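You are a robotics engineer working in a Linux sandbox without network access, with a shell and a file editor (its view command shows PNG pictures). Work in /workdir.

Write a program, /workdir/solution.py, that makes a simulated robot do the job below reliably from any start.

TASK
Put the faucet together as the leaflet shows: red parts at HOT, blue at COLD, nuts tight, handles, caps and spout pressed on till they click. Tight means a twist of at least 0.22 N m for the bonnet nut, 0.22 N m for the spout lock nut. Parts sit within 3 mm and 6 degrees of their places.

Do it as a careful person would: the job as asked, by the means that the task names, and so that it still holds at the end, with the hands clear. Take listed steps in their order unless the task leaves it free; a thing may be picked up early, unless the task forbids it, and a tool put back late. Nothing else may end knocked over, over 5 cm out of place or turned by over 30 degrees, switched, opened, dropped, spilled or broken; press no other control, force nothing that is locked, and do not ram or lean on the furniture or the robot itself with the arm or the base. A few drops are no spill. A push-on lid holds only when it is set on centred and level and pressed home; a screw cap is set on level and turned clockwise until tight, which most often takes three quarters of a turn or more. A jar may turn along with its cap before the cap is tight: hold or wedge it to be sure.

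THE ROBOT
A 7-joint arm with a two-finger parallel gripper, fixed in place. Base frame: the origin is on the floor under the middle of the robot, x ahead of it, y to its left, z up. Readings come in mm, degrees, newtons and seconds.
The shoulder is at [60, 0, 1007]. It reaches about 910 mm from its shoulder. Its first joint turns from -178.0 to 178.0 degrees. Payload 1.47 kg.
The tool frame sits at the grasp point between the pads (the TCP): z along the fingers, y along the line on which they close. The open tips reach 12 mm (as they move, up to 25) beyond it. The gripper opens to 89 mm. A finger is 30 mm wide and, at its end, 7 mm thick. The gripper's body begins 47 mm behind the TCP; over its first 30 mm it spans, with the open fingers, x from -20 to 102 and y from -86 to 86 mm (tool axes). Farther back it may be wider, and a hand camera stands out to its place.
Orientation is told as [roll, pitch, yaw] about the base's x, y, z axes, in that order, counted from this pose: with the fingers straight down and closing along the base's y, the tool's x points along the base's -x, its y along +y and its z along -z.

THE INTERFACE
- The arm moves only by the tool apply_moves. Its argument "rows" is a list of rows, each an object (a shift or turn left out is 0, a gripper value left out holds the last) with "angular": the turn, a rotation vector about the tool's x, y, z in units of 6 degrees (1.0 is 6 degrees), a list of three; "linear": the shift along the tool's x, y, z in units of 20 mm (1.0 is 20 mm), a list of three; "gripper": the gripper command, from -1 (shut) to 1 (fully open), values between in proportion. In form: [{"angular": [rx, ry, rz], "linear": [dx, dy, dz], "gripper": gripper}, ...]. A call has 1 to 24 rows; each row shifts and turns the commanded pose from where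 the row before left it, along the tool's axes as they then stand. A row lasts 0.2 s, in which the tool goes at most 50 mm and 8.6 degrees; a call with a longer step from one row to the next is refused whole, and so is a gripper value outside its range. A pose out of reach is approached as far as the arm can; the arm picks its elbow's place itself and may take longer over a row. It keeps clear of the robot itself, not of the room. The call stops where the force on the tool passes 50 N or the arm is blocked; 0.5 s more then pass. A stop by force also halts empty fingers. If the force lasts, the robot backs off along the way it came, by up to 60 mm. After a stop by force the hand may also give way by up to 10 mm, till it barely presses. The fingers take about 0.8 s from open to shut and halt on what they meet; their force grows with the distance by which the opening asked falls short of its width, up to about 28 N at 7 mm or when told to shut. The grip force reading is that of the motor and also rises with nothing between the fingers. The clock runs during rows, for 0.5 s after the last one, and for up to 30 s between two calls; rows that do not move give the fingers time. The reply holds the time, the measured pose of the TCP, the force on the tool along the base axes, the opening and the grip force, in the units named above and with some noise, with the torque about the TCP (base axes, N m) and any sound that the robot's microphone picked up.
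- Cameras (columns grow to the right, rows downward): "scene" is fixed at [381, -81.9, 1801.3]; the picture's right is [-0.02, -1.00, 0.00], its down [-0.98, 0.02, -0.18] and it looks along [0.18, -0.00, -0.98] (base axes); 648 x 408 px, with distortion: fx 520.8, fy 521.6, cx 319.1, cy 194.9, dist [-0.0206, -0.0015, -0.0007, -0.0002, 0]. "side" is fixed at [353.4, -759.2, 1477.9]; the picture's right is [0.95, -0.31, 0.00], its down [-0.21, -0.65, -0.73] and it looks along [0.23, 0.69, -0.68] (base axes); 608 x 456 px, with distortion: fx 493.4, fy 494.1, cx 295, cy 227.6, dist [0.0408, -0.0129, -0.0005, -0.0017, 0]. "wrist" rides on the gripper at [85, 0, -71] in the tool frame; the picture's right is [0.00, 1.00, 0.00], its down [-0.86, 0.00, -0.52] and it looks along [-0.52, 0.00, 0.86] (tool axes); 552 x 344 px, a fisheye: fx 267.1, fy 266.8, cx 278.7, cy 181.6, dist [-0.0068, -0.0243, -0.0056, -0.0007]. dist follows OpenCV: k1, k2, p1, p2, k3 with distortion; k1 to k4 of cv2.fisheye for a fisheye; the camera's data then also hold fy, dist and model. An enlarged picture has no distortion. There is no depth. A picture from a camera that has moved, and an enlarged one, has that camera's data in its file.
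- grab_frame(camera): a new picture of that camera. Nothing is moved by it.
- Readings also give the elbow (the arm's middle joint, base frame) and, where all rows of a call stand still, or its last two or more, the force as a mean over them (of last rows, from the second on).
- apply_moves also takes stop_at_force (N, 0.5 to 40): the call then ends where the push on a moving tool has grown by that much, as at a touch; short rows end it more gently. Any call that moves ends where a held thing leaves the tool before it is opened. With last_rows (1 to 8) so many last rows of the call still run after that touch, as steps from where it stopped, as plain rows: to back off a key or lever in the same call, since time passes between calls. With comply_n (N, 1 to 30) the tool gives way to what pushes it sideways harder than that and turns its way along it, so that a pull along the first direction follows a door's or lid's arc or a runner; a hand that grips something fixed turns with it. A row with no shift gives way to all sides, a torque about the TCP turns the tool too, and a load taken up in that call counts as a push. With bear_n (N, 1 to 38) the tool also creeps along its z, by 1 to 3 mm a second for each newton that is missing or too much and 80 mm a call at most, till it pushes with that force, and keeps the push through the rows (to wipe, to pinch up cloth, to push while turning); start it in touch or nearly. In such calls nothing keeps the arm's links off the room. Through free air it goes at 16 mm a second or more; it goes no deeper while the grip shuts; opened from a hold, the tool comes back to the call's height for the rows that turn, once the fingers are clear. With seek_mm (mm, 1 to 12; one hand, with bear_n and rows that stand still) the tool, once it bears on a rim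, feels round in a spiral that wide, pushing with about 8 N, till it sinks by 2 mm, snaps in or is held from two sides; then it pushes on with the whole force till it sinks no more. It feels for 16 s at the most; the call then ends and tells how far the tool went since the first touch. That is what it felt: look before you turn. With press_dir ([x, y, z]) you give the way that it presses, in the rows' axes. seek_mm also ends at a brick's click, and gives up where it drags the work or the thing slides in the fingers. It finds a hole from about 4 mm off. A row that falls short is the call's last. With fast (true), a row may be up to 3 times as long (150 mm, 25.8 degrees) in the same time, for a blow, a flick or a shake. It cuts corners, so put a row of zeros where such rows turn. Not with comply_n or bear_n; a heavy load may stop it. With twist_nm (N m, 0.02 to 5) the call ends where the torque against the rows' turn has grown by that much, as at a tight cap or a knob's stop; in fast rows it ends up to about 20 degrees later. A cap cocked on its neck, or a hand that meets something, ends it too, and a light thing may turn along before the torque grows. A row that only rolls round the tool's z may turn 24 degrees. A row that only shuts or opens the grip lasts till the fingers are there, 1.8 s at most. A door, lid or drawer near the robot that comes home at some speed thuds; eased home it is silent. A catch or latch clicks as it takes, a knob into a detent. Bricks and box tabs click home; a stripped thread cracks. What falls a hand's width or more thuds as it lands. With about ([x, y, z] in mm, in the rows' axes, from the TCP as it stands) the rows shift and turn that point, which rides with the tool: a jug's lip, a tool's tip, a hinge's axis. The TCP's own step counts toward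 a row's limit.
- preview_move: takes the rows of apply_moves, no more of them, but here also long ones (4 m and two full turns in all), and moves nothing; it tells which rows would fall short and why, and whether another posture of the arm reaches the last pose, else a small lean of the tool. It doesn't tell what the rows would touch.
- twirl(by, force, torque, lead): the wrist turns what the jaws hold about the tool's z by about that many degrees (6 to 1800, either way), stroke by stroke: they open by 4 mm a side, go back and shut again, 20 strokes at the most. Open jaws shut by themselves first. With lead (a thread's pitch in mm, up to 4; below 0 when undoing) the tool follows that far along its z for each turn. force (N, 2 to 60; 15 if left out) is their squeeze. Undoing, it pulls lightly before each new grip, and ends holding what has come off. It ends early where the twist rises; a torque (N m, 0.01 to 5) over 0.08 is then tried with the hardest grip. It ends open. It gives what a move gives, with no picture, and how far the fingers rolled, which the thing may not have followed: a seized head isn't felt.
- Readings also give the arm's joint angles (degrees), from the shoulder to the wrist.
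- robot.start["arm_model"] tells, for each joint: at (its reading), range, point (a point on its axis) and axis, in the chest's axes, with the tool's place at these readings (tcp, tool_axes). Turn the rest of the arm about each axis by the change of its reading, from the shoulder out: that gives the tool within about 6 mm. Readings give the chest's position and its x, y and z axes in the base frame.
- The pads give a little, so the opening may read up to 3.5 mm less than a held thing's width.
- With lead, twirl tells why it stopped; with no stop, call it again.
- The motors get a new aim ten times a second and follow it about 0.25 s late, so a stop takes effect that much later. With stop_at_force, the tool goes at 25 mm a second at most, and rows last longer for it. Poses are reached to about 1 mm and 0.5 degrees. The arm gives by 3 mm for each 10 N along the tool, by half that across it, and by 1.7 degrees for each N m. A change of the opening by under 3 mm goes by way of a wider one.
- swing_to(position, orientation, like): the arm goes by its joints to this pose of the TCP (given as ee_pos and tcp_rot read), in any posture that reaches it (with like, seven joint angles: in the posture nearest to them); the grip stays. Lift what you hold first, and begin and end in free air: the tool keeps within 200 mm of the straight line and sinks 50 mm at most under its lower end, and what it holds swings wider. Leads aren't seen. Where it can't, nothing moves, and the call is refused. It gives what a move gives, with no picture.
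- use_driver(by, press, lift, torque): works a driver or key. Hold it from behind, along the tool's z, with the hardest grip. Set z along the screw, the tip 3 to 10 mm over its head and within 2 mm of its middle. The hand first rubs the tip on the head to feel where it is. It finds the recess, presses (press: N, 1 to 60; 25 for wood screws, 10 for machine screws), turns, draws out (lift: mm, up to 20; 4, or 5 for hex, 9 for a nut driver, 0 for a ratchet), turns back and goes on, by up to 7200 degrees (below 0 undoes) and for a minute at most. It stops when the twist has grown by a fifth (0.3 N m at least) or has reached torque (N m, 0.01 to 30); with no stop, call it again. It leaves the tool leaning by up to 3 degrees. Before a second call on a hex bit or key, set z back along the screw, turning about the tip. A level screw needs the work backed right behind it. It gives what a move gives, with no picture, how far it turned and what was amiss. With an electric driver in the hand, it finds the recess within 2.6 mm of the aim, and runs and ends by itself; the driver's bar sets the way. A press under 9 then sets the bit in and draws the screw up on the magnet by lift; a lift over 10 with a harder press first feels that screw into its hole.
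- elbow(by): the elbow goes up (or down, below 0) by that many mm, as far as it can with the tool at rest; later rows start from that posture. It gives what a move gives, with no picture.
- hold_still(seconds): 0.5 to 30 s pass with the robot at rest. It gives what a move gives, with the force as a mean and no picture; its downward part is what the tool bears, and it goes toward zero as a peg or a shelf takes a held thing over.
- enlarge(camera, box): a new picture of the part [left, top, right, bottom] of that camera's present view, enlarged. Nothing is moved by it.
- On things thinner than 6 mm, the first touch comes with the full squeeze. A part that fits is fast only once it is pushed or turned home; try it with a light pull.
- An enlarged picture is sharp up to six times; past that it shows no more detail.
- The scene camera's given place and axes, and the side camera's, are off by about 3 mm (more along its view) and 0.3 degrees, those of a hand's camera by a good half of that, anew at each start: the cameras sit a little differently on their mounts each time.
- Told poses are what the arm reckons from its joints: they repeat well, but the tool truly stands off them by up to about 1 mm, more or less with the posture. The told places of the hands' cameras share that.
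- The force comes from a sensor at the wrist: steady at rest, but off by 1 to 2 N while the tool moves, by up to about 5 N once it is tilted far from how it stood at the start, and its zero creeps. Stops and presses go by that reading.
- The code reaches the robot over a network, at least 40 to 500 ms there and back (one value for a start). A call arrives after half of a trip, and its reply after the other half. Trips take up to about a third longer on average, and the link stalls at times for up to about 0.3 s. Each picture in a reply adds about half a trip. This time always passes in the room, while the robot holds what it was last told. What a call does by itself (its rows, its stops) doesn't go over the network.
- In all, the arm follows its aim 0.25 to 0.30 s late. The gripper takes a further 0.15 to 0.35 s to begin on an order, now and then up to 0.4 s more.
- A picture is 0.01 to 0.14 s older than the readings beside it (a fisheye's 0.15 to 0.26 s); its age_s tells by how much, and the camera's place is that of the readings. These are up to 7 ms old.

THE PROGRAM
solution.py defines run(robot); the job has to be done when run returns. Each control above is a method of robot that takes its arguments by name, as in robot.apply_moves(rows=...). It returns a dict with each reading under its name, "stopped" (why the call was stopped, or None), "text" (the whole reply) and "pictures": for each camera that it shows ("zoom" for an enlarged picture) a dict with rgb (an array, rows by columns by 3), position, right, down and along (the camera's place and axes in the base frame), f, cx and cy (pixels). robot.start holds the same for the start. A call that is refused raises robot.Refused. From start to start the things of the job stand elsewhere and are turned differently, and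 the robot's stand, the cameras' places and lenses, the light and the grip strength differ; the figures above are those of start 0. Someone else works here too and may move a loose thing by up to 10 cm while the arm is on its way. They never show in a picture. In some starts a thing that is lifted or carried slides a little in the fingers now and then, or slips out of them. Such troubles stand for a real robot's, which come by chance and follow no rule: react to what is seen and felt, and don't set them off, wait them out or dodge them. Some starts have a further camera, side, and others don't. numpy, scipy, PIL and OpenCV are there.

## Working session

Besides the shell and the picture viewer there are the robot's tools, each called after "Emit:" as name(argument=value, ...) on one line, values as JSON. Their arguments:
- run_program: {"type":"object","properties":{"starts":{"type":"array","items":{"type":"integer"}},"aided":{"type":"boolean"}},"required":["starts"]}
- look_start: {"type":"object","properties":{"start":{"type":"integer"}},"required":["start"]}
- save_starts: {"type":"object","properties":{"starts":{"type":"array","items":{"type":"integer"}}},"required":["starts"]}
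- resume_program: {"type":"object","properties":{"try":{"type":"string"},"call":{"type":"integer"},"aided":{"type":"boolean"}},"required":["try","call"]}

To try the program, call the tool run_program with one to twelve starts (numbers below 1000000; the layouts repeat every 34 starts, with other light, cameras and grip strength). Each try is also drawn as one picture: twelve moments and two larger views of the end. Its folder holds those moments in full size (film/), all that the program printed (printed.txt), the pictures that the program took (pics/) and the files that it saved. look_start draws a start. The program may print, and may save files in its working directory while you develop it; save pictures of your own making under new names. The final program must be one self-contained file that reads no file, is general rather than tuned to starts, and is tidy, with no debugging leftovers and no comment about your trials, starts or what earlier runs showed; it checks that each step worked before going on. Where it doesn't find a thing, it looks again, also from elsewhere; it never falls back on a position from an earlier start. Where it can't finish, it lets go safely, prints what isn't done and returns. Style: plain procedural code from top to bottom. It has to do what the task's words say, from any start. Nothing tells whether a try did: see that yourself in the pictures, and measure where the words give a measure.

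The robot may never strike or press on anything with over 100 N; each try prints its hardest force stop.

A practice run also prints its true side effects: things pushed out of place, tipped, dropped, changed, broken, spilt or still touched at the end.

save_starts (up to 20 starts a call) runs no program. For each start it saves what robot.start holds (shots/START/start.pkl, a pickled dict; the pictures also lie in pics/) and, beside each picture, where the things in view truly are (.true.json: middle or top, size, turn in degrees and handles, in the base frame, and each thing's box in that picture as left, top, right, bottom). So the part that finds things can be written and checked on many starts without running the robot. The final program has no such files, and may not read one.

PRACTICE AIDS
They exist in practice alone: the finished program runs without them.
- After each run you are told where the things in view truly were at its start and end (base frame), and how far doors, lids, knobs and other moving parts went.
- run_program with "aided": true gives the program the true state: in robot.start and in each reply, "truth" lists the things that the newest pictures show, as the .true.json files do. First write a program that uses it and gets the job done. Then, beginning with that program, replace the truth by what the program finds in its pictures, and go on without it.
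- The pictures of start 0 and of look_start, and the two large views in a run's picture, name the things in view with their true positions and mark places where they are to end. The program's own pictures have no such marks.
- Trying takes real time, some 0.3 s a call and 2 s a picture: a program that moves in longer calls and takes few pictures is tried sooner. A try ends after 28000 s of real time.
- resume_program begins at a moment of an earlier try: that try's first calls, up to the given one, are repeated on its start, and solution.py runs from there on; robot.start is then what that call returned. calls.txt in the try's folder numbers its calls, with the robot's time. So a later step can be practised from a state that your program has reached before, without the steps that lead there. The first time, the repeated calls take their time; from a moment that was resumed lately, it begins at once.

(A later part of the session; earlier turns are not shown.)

View /workdir/pics/m.png

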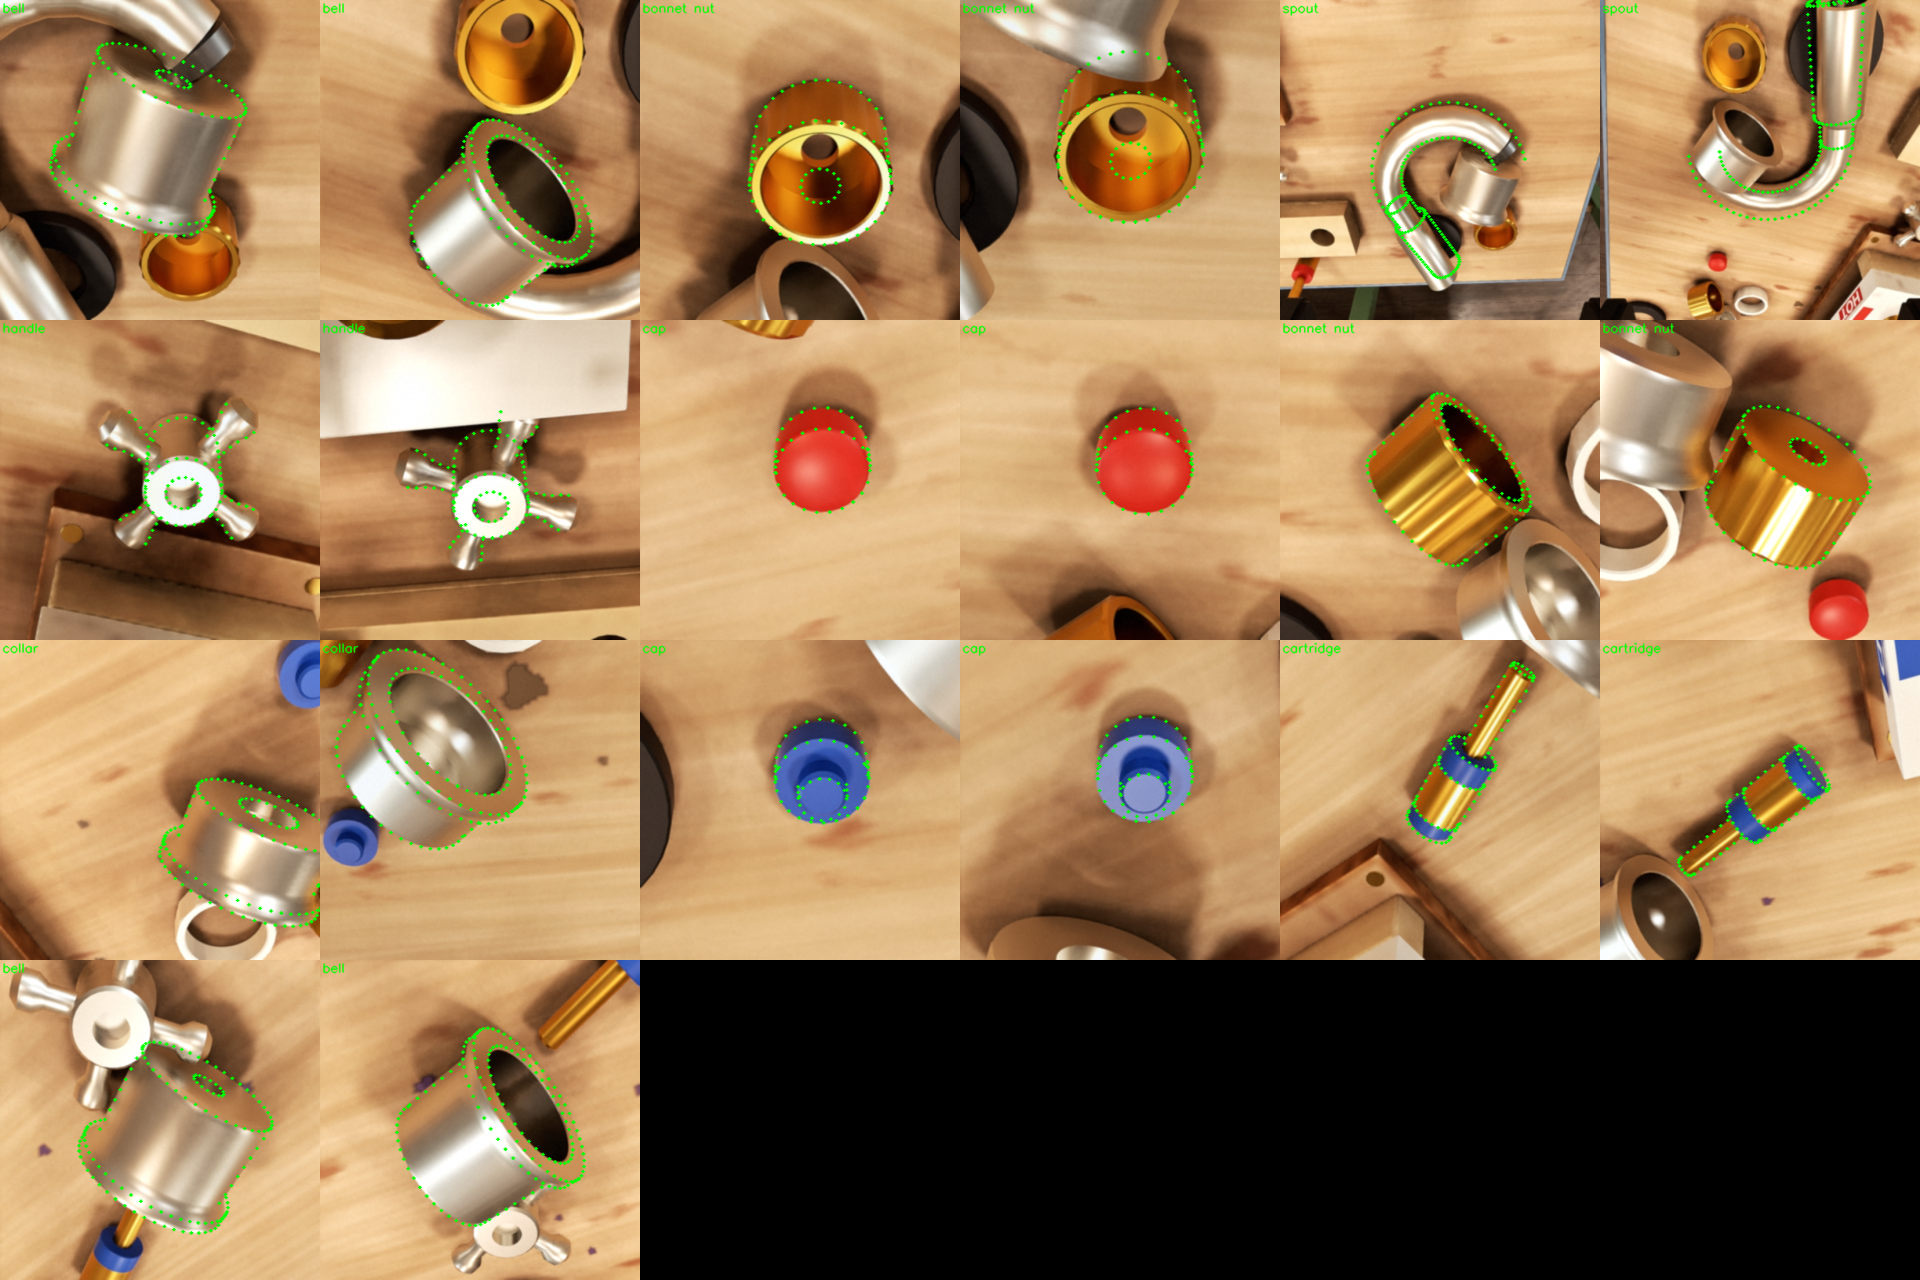

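```bash
cd /workdir; wc -l src/*.py; cat src/a_base.py src/b_space.py src/c_see.py
```

```text
  152 src/a_base.py
  197 src/b_space.py
  282 src/c_see.py
  155 src/d_parts.py
  196 src/da_find.py
   34 src/db_steps.py
  119 src/e_grasp.py
  326 src/f_handle.py
   35 src/g_run.py
 1496 total
"""Puts the widespread faucet together as its leaflet shows.

Lengths are in mm and angles in degrees. Once the deck is found, places are told in its
frame: the origin is on the floor under the middle post, x points to the leaflet, y to the
HOT side and z up. A pose of the hand is [x, y, z, heading, lean]: the TCP, the direction
in which the hand's camera stands out, and how far the fingers point that way.
"""
from itertools import product
from types import SimpleNamespace

import cv2
import numpy as np
from scipy.ndimage import maximum_filter1d, uniform_filter1d
from scipy.optimize import least_squares
from scipy.sparse import csr_matrix
from scipy.sparse.csgraph import dijkstra
from scipy.spatial import cKDTree
from scipy.spatial.transform import Rotation

TABLE = 740.0
DECK = 798.0
HOT, MIDDLE, COLD, ROD_HOLE = (0.0, 101.6), (0.0, 0.0), (0.0, -101.6), (38.0, 0.0)
FINGERS_DOWN = np.diag([-1.0, 1.0, -1.0])
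UP = np.array([0.0, 0.0, 1.0])
WIDE_OPEN = 88.8

# What is known at the moment: the robot's readings, the deck's place and the parts.
S = SimpleNamespace()


class Trouble(Exception):
    """A step did not work."""


# ---------------------------------------------------------------- frames and robot calls

def about(axis, angle):
    return Rotation.from_euler(axis, angle, degrees=True).as_matrix()


def unit(vector):
    return vector / (np.linalg.norm(vector, axis=-1, keepdims=True) + 1e-12)


def wrap(angle, period=360):
    return (angle + period / 2) % period - period / 2


def bearing(vector):
    return np.degrees(np.arctan2(vector[1], vector[0]))


def hand_axes(heading, lean):
    return about("z", heading + 180) @ FINGERS_DOWN @ about("y", lean)


def outward(place):
    """The direction from the shoulder to a place."""
    return bearing(place[:2] - S.shoulder[:2])


def make_pose(tcp, heading, lean):
    return np.r_[tcp, outward(tcp) + wrap(heading - outward(tcp)), lean]


def shifted(pose, shift):
    return pose + np.r_[shift, 0, 0]


def note(reply):
    S.reply = reply
    S.opening = reply["opening"]
    S.shoulder = S.frame.T @ (np.add(reply["chest position"], [60, 0, 0]) - S.origin)
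    S.tcp = S.frame.T @ (reply["ee_pos"] - S.origin)
    S.axes = S.frame.T @ about("xyz", reply["tcp_rot"]) @ FINGERS_DOWN
    S.force = S.frame.T @ reply["ft_force"]
    S.pose = make_pose(S.tcp, bearing(S.axes[:, 1]) + 90, np.degrees(np.arcsin(S.axes[2, 0])))
    S.clicked = S.clicked or "snap" in reply["text"] or "click" in reply["text"]
    return reply


def move_frame(place, turn):
    """Puts the frame's origin at a place of the present frame and turns it."""
    S.origin = S.origin + S.frame @ [place[0], place[1], 0]
    S.frame = S.frame @ about("z", turn)
    note(S.reply)


def send(rows, **options):
    """Runs rows; True if they all ran."""
    for first in range(0, len(rows), 24):
        reply = note(S.robot.apply_moves(rows=rows[first:first + 24], **options))
        if reply["stopped"] or "out of reach" in reply["text"]:
            return False
    return True


def grip_value(opening):
    return float(np.clip(2 * opening / WIDE_OPEN - 1, -1, 1))


def set_grip(opening):
    send([{"gripper": grip_value(opening)}])


def nudge(shift, **options):
    """Shifts the hand by a few mm, however it is turned."""
    return send([{"linear": (S.axes.T @ shift / 20).tolist()}, {}, {}], **options)


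def steps_between(start, end, pace):
    count = max(np.linalg.norm(end[:3] - start[:3]) / pace, np.linalg.norm(end[3:] - start[3:]) / 6.5)
    return np.linspace(start, end, int(count) + 2)[1:]


def rows_through(poses, widest_turn):
    rows, tcp, axes = [], S.tcp, S.axes
    for pose in poses:
        turn = Rotation.from_matrix(axes.T @ hand_axes(*pose[3:])).as_rotvec(degrees=True)
        turn *= min(1, widest_turn / (np.linalg.norm(turn) + 1e-9))
        rows.append({"linear": (axes.T @ (pose[:3] - tcp) / 20).tolist(), "angular": (turn / 6).tolist()})
        tcp, axes = pose[:3], axes @ Rotation.from_rotvec(turn, degrees=True).as_matrix()
    return rows


def follow(poses, pace=35.0, rest=1, opening=None, **options):
    """Moves the hand through these poses, `pace` mm a row; True if nothing stopped it."""
    steps = np.vstack([steps_between(a, b, pace) for a, b in zip([S.pose, *poses], poses)])
    rows = rows_through(steps, 8.5) + [{} for _ in range(rest)]
    if opening is not None:
        rows[0]["gripper"] = grip_value(opening)
    return send(rows, **options)


def can_follow(poses):
    """Whether the arm gets through these poses from the posture that it is in."""
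    some = [poses[k] for k in np.unique(np.linspace(0, len(poses) - 1, 24).round().astype(int))]
    return "fall short" not in S.robot.preview_move(rows=rows_through(some, 180))["text"]


def swing(pose):
    """Goes to a pose in free air by the joints, with the elbow upright; False if there is no way."""
    tcp = S.origin + S.frame @ pose[:3]
    turn = Rotation.from_matrix(S.frame @ hand_axes(*pose[3:]) @ FINGERS_DOWN).as_euler("xyz", degrees=True)
    posture = [bearing(tcp - [60, 0, 0]), 0, 0, 100, 0, 70, outward(pose) - pose[3]]
    try:
        note(S.robot.swing_to(position=tcp.tolist(), orientation=turn.tolist(), like=[float(a) for a in posture]))
    except S.robot.Refused:
        return False
    return True


# ---------------------------------------------------------------- room to move

def block(x0, x1, y0, y1, top, bottom=TABLE):
    return [(x0 + x1) / 2, (y0 + y1) / 2, (x1 - x0) / 2, (y1 - y0) / 2, 0, bottom, top, 0]


def column(place, radius, top, bottom=TABLE):
    return [place[0], place[1], 0, 0, radius, bottom, top, 0]


def solids_of(part):
    """A part as balls, or as columns and balls if it is upright."""
    drums, balls = ([], balls_of(part)) if part.axes[2, 2] < 0.98 else (KINDS[part.kind].drums, limbs_of(part))
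    return [column(part.foot, radius, part.foot[2] + top, part.foot[2] + bottom) for radius, bottom, top in drums] + \
        [[x, y, 0, 0, 0, z, z, radius] for x, y, z, radius in balls]


def solids(without=(), over=0.0):
    """All that stands on the table and is higher than `over`."""
    found = [block(-45, 56, -160, 160, 750.5), block(-38, 54, -142, 142, 786), block(-42, 54, -142, 142, DECK, 784),
             column(HOT, 14, 822), column(COLD, 14, 822), column(MIDDLE, 14, 822), column(MIDDLE, 8.5, 858)]
    found += S.stands
    for part in S.loose + S.fitted:
        if not any(part is other for other in without):
            found += solids_of(part)
    found = np.array(found, np.float32)
    return found[found[:, 6] + found[:, 7] > over]


def sideways(x, y, things):
    """How far each place is from each solid's core, seen from above."""
    dx = np.abs(x[:, None] - things[:, 0]) - things[:, 2]
    dy = np.abs(y[:, None] - things[:, 1]) - things[:, 3]
    return np.hypot(np.maximum(dx, 0), np.maximum(dy, 0)) + np.minimum(np.maximum(dx, dy), 0) - things[:, 4]


def distances(points, things):
    """How far each point is from the nearest of the solids and the leaflet."""
    x, y, z = np.asarray(points, np.float32).T
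    nearest = np.maximum(np.maximum((87 - x) * 0.866 + (z - TABLE) * 0.5, np.abs(y) - 217), z - 1010)
    things = things[things[:, 6] > z.min() - 60]
    if len(things):
        side, above = sideways(x, y, things), np.maximum(z[:, None] - things[:, 6], things[:, 5] - z[:, None])
        apart = np.where((side > 0) & (above > 0), np.hypot(side, above), np.maximum(side, above)) - things[:, 7]
        nearest = np.minimum(nearest, apart.min(axis=1))
    return nearest


def tip_reach(opening):
    """How far the finger tips stand beyond the TCP."""
    return np.sqrt(55 ** 2 - (opening / 2 - 8) ** 2) - 29.5


def lattice(low, high, counts, radius):
    points = np.array(list(product(*[np.linspace(*span) for span in zip(low, high, counts)])))
    return np.c_[points, np.full(len(points), radius)]


def hand_balls(opening, trim=0.0):
    """The hand as balls [x, y, z, radius] in the tool's frame; they are generous unless trimmed."""
    tip, inner = tip_reach(opening), opening / 2
    elbow = np.interp(opening, [0, 31, 58, 89], [51, 66, 76, 86]) - 6
    elbow_z = np.interp(opening, [0, 31, 58, 89], [-39, -46, -56, -68])
    finger = np.vstack([
        lattice([-16, inner, tip - 7], [16, inner + 7, tip], [7, 2, 2], 0),
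        lattice([-16, inner, tip - 38], [16, inner + 13, tip - 7], [5, 2, 5], 0),
        np.linspace([0, inner + 10, tip - 46, 11], [0, elbow, elbow_z, 10], 6),
        np.linspace([0, elbow, elbow_z, 10], [0, 40, -100, 14], 5)])
    body = np.vstack([
        lattice([-14, -44, -54], [22, 44, -54], [4, 8, 1], 10),
        lattice([-14, -39, -105], [18, 39, -70], [2, 5, 3], 16),
        lattice([-49, -10, -114], [-40, 10, -88], [2, 3, 3], 11),
        np.linspace([0, 0, -130, 44], [0, 0, -280, 56], 6),
        np.linspace([35, 0, -125, 15], [85, 0, -92, 15], 5),
        [[92, 0, -80, 23]]])
    balls = np.vstack([finger, finger * [1, -1, 1, 1], body])
    return np.c_[balls[:, :3], np.maximum(balls[:, 3] - trim, 0)]


def room(pose, balls, things):
    """The least gap between the hand at a pose and the things about it."""
    points = pose[:3] + balls[:, :3] @ hand_axes(*pose[3:]).T
    return (distances(points, things) - balls[:, 3]).min()


def reachable(pose, leeway=0):
    """Whether the arm gets to a pose without stretching fully or winding up its wrist."""
    along = hand_axes(*pose[3:])[:, 2]
    wrist = pose[:3] - 247 * along - S.shoulder
    ahead = wrist @ along
    span = np.hypot(ahead, np.linalg.norm(wrist - ahead * along) - 76)
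    return span < 636 + leeway and np.hypot(*wrist[:2]) > 170 and abs(pose[3] - outward(pose)) < 160


def clear_height(pose, balls, things, gap):
    """How high the TCP must be for the hand to pass over all that is under it."""
    x, y, z = np.float32(balls[:, :3] @ hand_axes(*pose[3:]).T + [pose[0], pose[1], 0]).T
    radius = np.float32(balls[:, 3] + gap)
    over = (radius[:, None] + things[:, 7]) ** 2 - np.maximum(sideways(x, y, things), 0) ** 2
    heights = np.where(over > 0, things[:, 6] + np.sqrt(np.abs(over)), TABLE + radius[:, None]).max(axis=1)
    over = radius ** 2 - np.maximum(np.abs(y) - 217, 0) ** 2
    leaflet = np.minimum(TABLE + (x - 87) * 1.732 + np.sqrt(np.abs(over)), 1010) + np.sqrt(np.abs(over))
    return (np.maximum(heights, leaflet * (over > 0)) - z).max()


def cheapest_track(start, goal, least_height):
    """The poses on the way between two that stays lowest, and away from the table's edges."""
    low, high = np.minimum(start, goal)[:2] - [130, 90], np.maximum(start, goal)[:2] + [50, 90]
    cells = np.vstack([start[:2], goal[:2], list(product(np.arange(low[0], high[0], 14), np.arange(low[1], high[1], 14)))])
    come, left = (np.linalg.norm(cells - pose[:2], axis=1)[:, None] for pose in (start, goal))
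    poses = start + (goal - start) * come / (come + left + 1e-9)
    poses[:, :2] = cells
    poses[:, 2] = [least_height(pose) for pose in poses]
    near_edge, behind_deck = (cells[:, 0] < -205) | (np.abs(cells[:, 1]) > 285), cells[:, 0] > 40
    costs = 1 + ((poses[:, 2] - poses[:, 2].min()) / 14) ** 1.5 + 3 * near_edge + 30 * behind_deck
    costs += [1e4 * (not reachable(pose)) + 100 * (not reachable(shifted(pose, [6, 0, 30]))) for pose in poses]
    a, b = cKDTree(cells).query_pairs(21, output_type="ndarray").T
    links = csr_matrix(((np.linalg.norm(cells[a] - cells[b], axis=1) + 0.1) * (costs[a] + costs[b]), (a, b)), (len(cells),) * 2)
    towards, track = dijkstra(links, directed=False, indices=1, return_predecessors=True)[1], [0]
    while track[-1] != 1:
        track.append(towards[track[-1]])
    return [start, *uniform_filter1d(poses[track], 3, axis=0)[1:-1], goal]


def drawn_in(pose):
    return shifted(pose, about("z", outward(pose)) @ [-70, 0, 0])


def plan_route(start, goal, opening):
    """Poses that lead to a goal over all that is in the way, or None; a held part is carried low."""
    openings = np.linspace(S.opening, opening, int(abs(opening - S.opening) / 30) + 2)
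    balls, things = np.vstack([hand_balls(width) for width in openings[bool(S.held):]]), solids()
    if S.held:
        balls = np.vstack([balls, balls_of(S.held)])
    else:
        things = np.vstack([things, np.float32(block(-900, 900, -900, 900, TABLE + 58))])
    for gap, manner in product((10, 5), ("lowest", "drawn in") if S.held else ("straight", "drawn in", "lowest")):
        def least_height(pose):
            return max(clear_height(pose, balls, things, gap), 0 if S.held else pose[2])

        track = [start, drawn_in(start), drawn_in(goal), goal] if manner == "drawn in" else [start, goal]
        if manner == "lowest":
            track = cheapest_track(start, goal, least_height)
        poses = np.vstack([start] + [steps_between(a, b, 22 if S.held else 36) for a, b in zip(track, track[1:])])
        between = [least_height((a + b) / 2) for a, b in zip(poses, poses[1:])]
        poses[:, 2] = maximum_filter1d([least_height(pose) for pose in poses], 3)
        poses[:, 2] = np.max([poses[:, 2], between + [0], [0] + between], axis=0)
        poses[0, 2], poses[-1, 2] = max(poses[0, 2], start[2]), max(poses[-1, 2], goal[2])
        plumb = np.vstack([steps_between(start, poses[0], 10), steps_between(goal, poses[-1], 10)])
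        if all(reachable(pose, 5) for pose in poses[len(poses) // 8:]) and \
                all(room(pose, balls, solids()) > min(room(start, balls, solids()) - 2, 0) for pose in plumb):
            route = [start, *poses, goal]
            return [b for a, b in zip(route, route[1:]) if np.abs(b - a).max() > 0.5] or [goal]
    return None


def travel(goal, opening=None):
    """Takes the hand to a pose; if it is stopped, the way that it came is its way out."""
    start, route = S.pose, plan_route(S.pose, goal, S.opening if opening is None else opening)
    if route is None:
        raise Trouble("no free way for the hand")
    if not follow(route, 22 if S.held else 37, 2, opening):
        passed = np.argmin([np.linalg.norm(pose - S.pose) for pose in route])
        S.way_out = [start, *route[:passed]][::-1][:4]
        raise Trouble("the arm was stopped on its way")


def home():
    """A pose high over the front of the table."""
    return make_pose(np.array([-180, 0, 1070.0]), outward(np.zeros(3)), 0)


def can_travel(goal, opening, *then):
    """Whether there is a way to a goal, and on through further poses, that the arm can follow."""
    route = plan_route(S.pose, goal, opening)
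    return route is not None and can_follow([*route, *then])


def upright():
    _, _, upper_arm, _, forearm, wrist, _ = S.reply["joint angles"]
    return abs(upper_arm) < 60 and abs(forearm) < 100 and wrist > 10


def right_posture():
    """Brings the arm back into its upright posture if its elbow has wandered or its wrist has flipped."""
    if upright():
        return
    for _ in range(2):
        for x, (turn, lean) in product((-180, -100), ((0, 0), (0, 55), (S.pose[3] - outward(S.pose), S.pose[4]), (60, 30), (-60, 30))):
            place = np.array([x, np.clip(S.pose[1], -120, 120), 1060])
            pose = make_pose(place, outward(place) + turn, lean)
            if can_travel(pose, S.opening):
                travel(pose)
                if swing(home()) or (swing(pose) and swing(home())):
                    return
        note(S.robot.elbow(by=300))
    raise Trouble("the arm could not be brought upright")
# ---------------------------------------------------------------- cameras

def view_of(picture, on_hand):
    """A picture with its camera in the deck's frame."""
    eye = S.frame.T @ (picture["position"] - S.origin)
    axes = np.array([picture["right"], picture["down"], picture["along"]]) @ S.frame
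    rgb = cv2.GaussianBlur(picture["rgb"].astype(np.float32), (0, 0), 0.8) * np.float32(S.balance if on_hand else 1)
    view = SimpleNamespace(
        rgb=rgb, eye=eye, axes=axes, hand=S.axes,
        focus=np.array([picture["f"], picture.get("fy", picture["f"])]), centre=np.array([picture["cx"], picture["cy"]]),
        model=picture.get("model"), dist=picture.get("dist"))
    return remounted(view, S.mount) if on_hand else view


def remounted(view, error):
    """A view of the hand's camera, shifted and turned by an error told in the tool's frame."""
    turn = Rotation.from_rotvec(view.hand @ error[3:6], degrees=True).as_matrix()
    return SimpleNamespace(**{**vars(view), "eye": view.eye + view.hand @ error[:3], "axes": view.axes @ turn.T})


def project(view, points):
    local = (points - view.eye) @ view.axes.T
    flat = local[..., :2] / np.maximum(local[..., 2:], 1e-3)
    radius = np.linalg.norm(flat, axis=-1, keepdims=True) + 1e-9
    if view.model == "fisheye":
        angle = np.arctan(radius)
        flat = flat / radius * angle * np.polyval([*view.dist[::-1], 1], angle ** 2)
    elif view.model:
        flat = flat * np.polyval([view.dist[1], view.dist[0], 1], np.minimum(radius, 1.2) ** 2)
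    return flat * view.focus + view.centre


def sample(image, pixels):
    """The image's values at these pixels, zero outside of it."""
    pixels = np.clip(pixels, -9, 9999).astype(np.float32)
    grid = pixels.reshape(-1, pixels.shape[-2], 2)
    return cv2.remap(image, grid, None, cv2.INTER_LINEAR).reshape(*pixels.shape[:-1], -1)


def in_picture(view, pixels):
    return ((pixels > 2) & (pixels < np.array(view.rgb.shape[1::-1]) - 3)).all(axis=-1)


def grab(camera):
    return view_of(S.robot.grab_frame(camera=camera)["pictures"][camera], camera == "wrist")


def zoom(points):
    """An enlarged picture of the hand's camera that shows these points."""
    pixels = project(S.lens, (np.asarray(points) - S.tcp) @ S.axes)
    low, high = pixels.min(axis=0), pixels.max(axis=0)
    size = np.array(S.lens.rgb.shape[1::-1])
    middle, half = np.clip((low + high) / 2, 30, size - 30), np.maximum((high - low) / 2 + 4, 30)
    box = np.r_[np.maximum(middle - half, 0), np.minimum(middle + half, size)]
    reply = S.robot.enlarge(camera="wrist", box=[int(side) for side in box])
    return view_of(reply["pictures"]["zoom"], True)


def around(place, radius):
    """Points on the outline of a ball, as the hand's camera sees it."""
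    return place + radius * np.vstack([S.axes @ S.lens.axes[:2].T @ [a, b] for a, b in ((1, 0), (-1, 0), (0, 1), (0, -1))])


def rays_to(eye, points):
    """Points on the first stretch of the way from each of these points to the camera."""
    return points[:, None] + np.linspace(5, 140, 46)[:, None] * unit(eye - points)[:, None]


def in_sight(eye, points, things):
    """Which points are not hidden by these solids."""
    return distances(rays_to(eye, points).reshape(-1, 3), things).reshape(len(points), -1).min(axis=1) > 1.5


def past_fingers(eye, points):
    """Which points are not hidden by the fingers."""
    x, y, z = np.moveaxis((rays_to(eye, points) - S.tcp) @ S.axes, -1, 0)
    aside = np.abs(y) - S.opening / 2
    return ~((np.abs(x) < 17) & (aside > -0.7) & (aside < 18) & (z < tip_reach(S.opening) + 2)).any(axis=1)


def look_at(place, distance, turn=0.0, slant=0.0, screens=None):
    """Brings the hand's camera to look at a place, `slant` off the vertical from the side `turn` if it can."""
    things, balls = solids(), hand_balls(WIDE_OPEN)
    wanted = about("z", outward(place) + turn) @ about("y", slant) @ -UP
    options = []
    for side, lean in product(range(-120, 121, 20), range(-12, 63, 6)):
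        axes = hand_axes(outward(place) + side, lean)
        sight = axes @ about("y", -18) @ UP
        pose = make_pose(place - distance * sight - axes @ S.lens.eye, outward(place) + side, lean)
        options.append((np.linalg.norm(sight - wanted) + abs(side - turn) / 600, pose, place - distance * sight))
    for _, pose, eye in sorted(options, key=lambda option: option[0]):
        if reachable(pose) and room(pose, balls, things) > 20 and \
                (screens is None or in_sight(eye, place[None], screens)[0]) and plan_route(S.pose, pose, WIDE_OPEN):
            travel(pose, WIDE_OPEN)
            return
    raise Trouble("no place to look from")


# ---------------------------------------------------------------- fitting outlines to edges

def circle(centre, radius, start=0, end=360, count=36):
    """Points of a level circle, each with its tangent."""
    angles = np.radians(start + (end - start) * (np.arange(count) + 0.5) / count)
    spokes = np.c_[np.cos(angles), np.sin(angles), 0 * angles]
    return np.c_[centre + radius * spokes, np.cross(UP, spokes)]


def line(start, end, count=10):
    points = np.linspace(start, end, count + 2)[1:-1]
    return np.c_[points, np.tile(unit(np.subtract(end, start)), (count, 1))]


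def placed(outline, origin, axes):
    return np.c_[outline[:, :3] @ axes.T + origin, outline[:, 3:] @ axes.T]


def find_edges(view, outline, reach):
    """The strongest edges within `reach` of an outline: pixels, and normals in mm a pixel (zero if none)."""
    pixels = project(view, outline[:, :3])
    along = unit(project(view, outline[:, :3] + 0.1 * outline[:, 3:]) - pixels)
    normals = along[:, ::-1] * [1, -1]
    scale = view.focus[0] / np.mean((outline[:, :3] - view.eye) @ view.axes[2])
    half = int(np.clip(2 * reach * scale, 4, 120))
    offsets = np.arange(-half, half + 1) / 2
    probes = pixels[:, None] + offsets[:, None] * normals[:, None]
    colours = np.sqrt(sample(view.rgb, probes) * 255 + 200)
    slope = np.linalg.norm(colours[:, 2:] - colours[:, :-2], axis=2)
    best = (slope * (1 - 0.5 * np.abs(offsets[1:-1]) / offsets[-1])).argmax(axis=1)
    inner = np.clip(best, 1, slope.shape[1] - 2)
    before, peak, after = (slope[np.arange(len(best)), inner + step] for step in (-1, 0, 1))
    offset = offsets[inner + 1] + 0.25 * np.clip((before - after) / np.minimum(before - 2 * peak + after, -1e-6), -2, 2)
    good = in_picture(view, probes).all(axis=1) & (peak > 2.5) & (best == inner)
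    return pixels + offset[:, None] * normals, normals / scale * good[:, None]


def fit(model, start, reaches, spread):
    """Fits a model, which gives (view, outline) pairs for its values, to the pictures' edges.

    `spread` tells how far each value may be expected to be from its start. Gives the values
    and the share of the outlines' points that lie on an edge.
    """
    start = values = np.array(start, float)
    for reach in reaches:
        edges = [find_edges(view, outline, reach) for view, outline in model(values)]

        def misses(values):
            return np.concatenate([((project(view, outline[:, :3]) - pixels) * normals).sum(axis=1)
                                   for (view, outline), (pixels, normals) in zip(model(values), edges)])

        def costs(values):
            soft = reach / 5
            miss = misses(values) / soft
            return np.r_[np.sign(miss) * np.sqrt(np.log1p(miss ** 2)), 2 * (values - start) / spread]

        values = least_squares(costs, values, max_nfev=8).x
    pixel = np.concatenate([np.linalg.norm(normals, axis=1) for _, normals in edges])
    return values, np.mean((np.abs(misses(values)) < 0.3 + 0.9 * pixel) & (pixel > 0))


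def edge_field(view, place, blur):
    """The way the edges run at each pixel, as a doubled angle that weighs 1 on clear edges."""
    scale = view.focus[0] / ((place - view.eye) @ view.axes[2])
    colours = cv2.GaussianBlur(np.sqrt(view.rgb * 255 + 200), (0, 0), max(0.5 * blur * scale, 0.3))
    dy, dx = (slope * scale * blur for slope in np.gradient(colours, axis=(0, 1)))
    strength = (dx * dx + dy * dy).sum(axis=2) + 30
    field = np.dstack([(dy * dy - dx * dx).sum(axis=2), -2 * (dx * dy).sum(axis=2)]) / strength[..., None]
    return cv2.GaussianBlur(field.astype(np.float32), (0, 0), max(0.5 * blur * scale, 0.3))


def match(view, field, outline, shifts):
    """How well an outline lies on the edges for each of these shifts of it."""
    pixels = project(view, outline[:, :3])
    x, y = unit(project(view, outline[:, :3] + 0.1 * outline[:, 3:]) - pixels).T
    found = sample(field, project(view, shifts.reshape(-1, 1, 3) + outline[:, :3]))
    return (found * np.c_[x * x - y * y, 2 * x * y]).sum(axis=2).mean(axis=1).reshape(shifts.shape[:-1])


# ---------------------------------------------------------------- the deck

def shades(colours):
    """How red, blue and white colours are."""
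    red, green, blue = np.moveaxis(colours, -1, 0)
    total = red + green + blue + 30
    return (red - 1.5 * green) / total, (blue - red) / total, colours.min(axis=-1) / (colours.max(axis=-1) + 40)


def level_grid(xs, ys, height):
    x, y = np.meshgrid(xs, ys, indexing="ij")
    return np.stack([x, y, np.full(x.shape, height)], axis=-1)


def deck_top():
    """Points on the plain white of the deck."""
    return level_grid(np.linspace(-22, 46, 5), [-134, -60, -45, 45, 60, 134], DECK).reshape(-1, 3)


def spot_deck(view, middle, span):
    """The deck's place and turn from a red and a blue label on a white top, or None."""
    grid = level_grid(middle[0] + np.arange(-span, span, 2.0), middle[1] + np.arange(-span, span, 2.0), DECK)
    red, blue, _ = shades(sample(view.rgb, project(view, grid)))
    labels = []
    for mask in (red > 0.1, blue > 0.04):
        count, blobs, stats, _ = cv2.connectedComponentsWithStats(mask.astype(np.uint8))
        labels.append([grid[blobs == k].mean(axis=0) for k in range(1, count) if 20 < stats[k, 4] < 400])
    beside = level_grid(np.linspace(-30, 40, 5), [-175, -160, 160, 175], DECK).reshape(-1, 3)
    best, best_score = None, 0.12
    for hot, cold in product(*labels):
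        misfit = abs(np.linalg.norm(hot - cold) - 203)
        if misfit < 14:
            turn = bearing(hot - cold) - 90
            origin = (hot + cold) / 2 + about("z", turn) @ [35, 0, -DECK]
            on, off = (shades(sample(view.rgb, project(view, origin + points @ about("z", turn).T)))[2]
                       for points in (deck_top(), beside))
            score = np.percentile(on, 20) - np.median(off) - misfit / 200
            if score > best_score:
                best, best_score = (origin, turn), score
    return best


def deck_outline():
    corners = [(-39.8, -15), (-30, -15), (-30, 15), (-39.8, 15)]
    lines = [line([-41.8, -80, DECK], [-41.8, 80, DECK], 24), line([54.2, -140, DECK], [54.2, 140, DECK], 30),
             circle([*ROD_HOLE, DECK], 3.65, count=12), circle([*MIDDLE, 858], 6.55, count=16)]
    for _, y in (HOT, COLD):
        lines += [line([a[0], y + a[1], DECK], [b[0], y + b[1], DECK], 6) for a, b in zip(corners, corners[1:] + corners)]
        lines += [line([-42, 141.9 * np.sign(y), DECK], [54, 141.9 * np.sign(y), DECK], 14), circle([0, y, 822], 10.4, count=20)]
    return np.vstack(lines)


def search_deck():
    """Looks for the deck with the fixed cameras, and then with the hand's from several sides."""
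    fixed = [camera for camera in ("scene", "side") if camera in S.robot.start["pictures"]]
    for direction in (None, 0, 50, -50, 100, -100):
        if direction is not None:
            swing(make_pose(S.shoulder + about("z", direction) @ [330, 0, 130], direction, 40))
        for camera in fixed + ["wrist"]:
            found = spot_deck(grab(camera), S.shoulder + [200, 0, 0], 800)
            if found:
                return found
    raise Trouble("the deck was not found")


def measure_deck():
    """Finds the deck, makes it the frame, and learns how the hand's camera sits."""
    move_frame(*search_deck())
    centre = np.array([0, 0, DECK])
    swing(make_pose(np.array([-150, 0, 1080.0]), outward(centre), 10))
    outline, views = deck_outline(), []
    for turn, slant, distance in ((0, 0, 330), (-80, 20, 270), (80, 20, 270)):
        look_at(centre + [-25, 0, 0], distance, turn, slant)
        if not views:
            found = spot_deck(grab("wrist"), centre, 220)
            if not found:
                raise Trouble("the deck was not found again from near by")
            move_frame(*found)
        views.append(zoom(np.vstack([outline[:, :3] + shift for shift in ([9, 9, 0], [-9, -9, 0])])))

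    def model(values):
        deck = placed(outline, np.r_[values[6:8], 0], about("z", values[8]))
        return [(remounted(view, values), deck) for view in views]

    field, shifts = edge_field(views[0], centre, 1.5), level_grid(*[np.arange(-14, 15, 1.5)] * 2, 0)
    scores = {turn: match(views[0], field, placed(outline, 0, about("z", turn)), shifts) for turn in np.arange(-7, 7.1, 0.7)}
    turn = max(scores, key=lambda turn: scores[turn].max())
    start = np.r_[np.zeros(6), shifts.reshape(-1, 3)[scores[turn].argmax(), :2], turn]
    values, share = fit(model, start, (5, 3, 2, 1), np.array([2, 2, 2, 0.3, 0.3, 0.3, 9, 9, 3]))
    if share < 0.5:
        raise Trouble("the deck could not be measured")
    white = np.median(sample(views[0].rgb, project(views[0], deck_top())), axis=0)
    S.mount, S.balance = values[:6], white.mean() / white
    move_frame(values[6:8], values[8])


def begin(robot):
    S.robot, S.origin, S.frame, S.mount, S.balance = robot, np.zeros(3), np.eye(3), np.zeros(6), np.ones(3)
    S.loose, S.fitted, S.stands, S.rack_holes, S.way_out = [], [], [], np.zeros((0, 3)), []
    S.held, S.clicked, S.off_centre, S.homes = None, False, [0.0], {}
    note(robot.hold_still(seconds=0.5))
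    S.lens = grab("wrist")
    S.lens.eye, S.lens.axes = (S.lens.eye - S.tcp) @ S.axes, S.lens.axes @ S.axes
```

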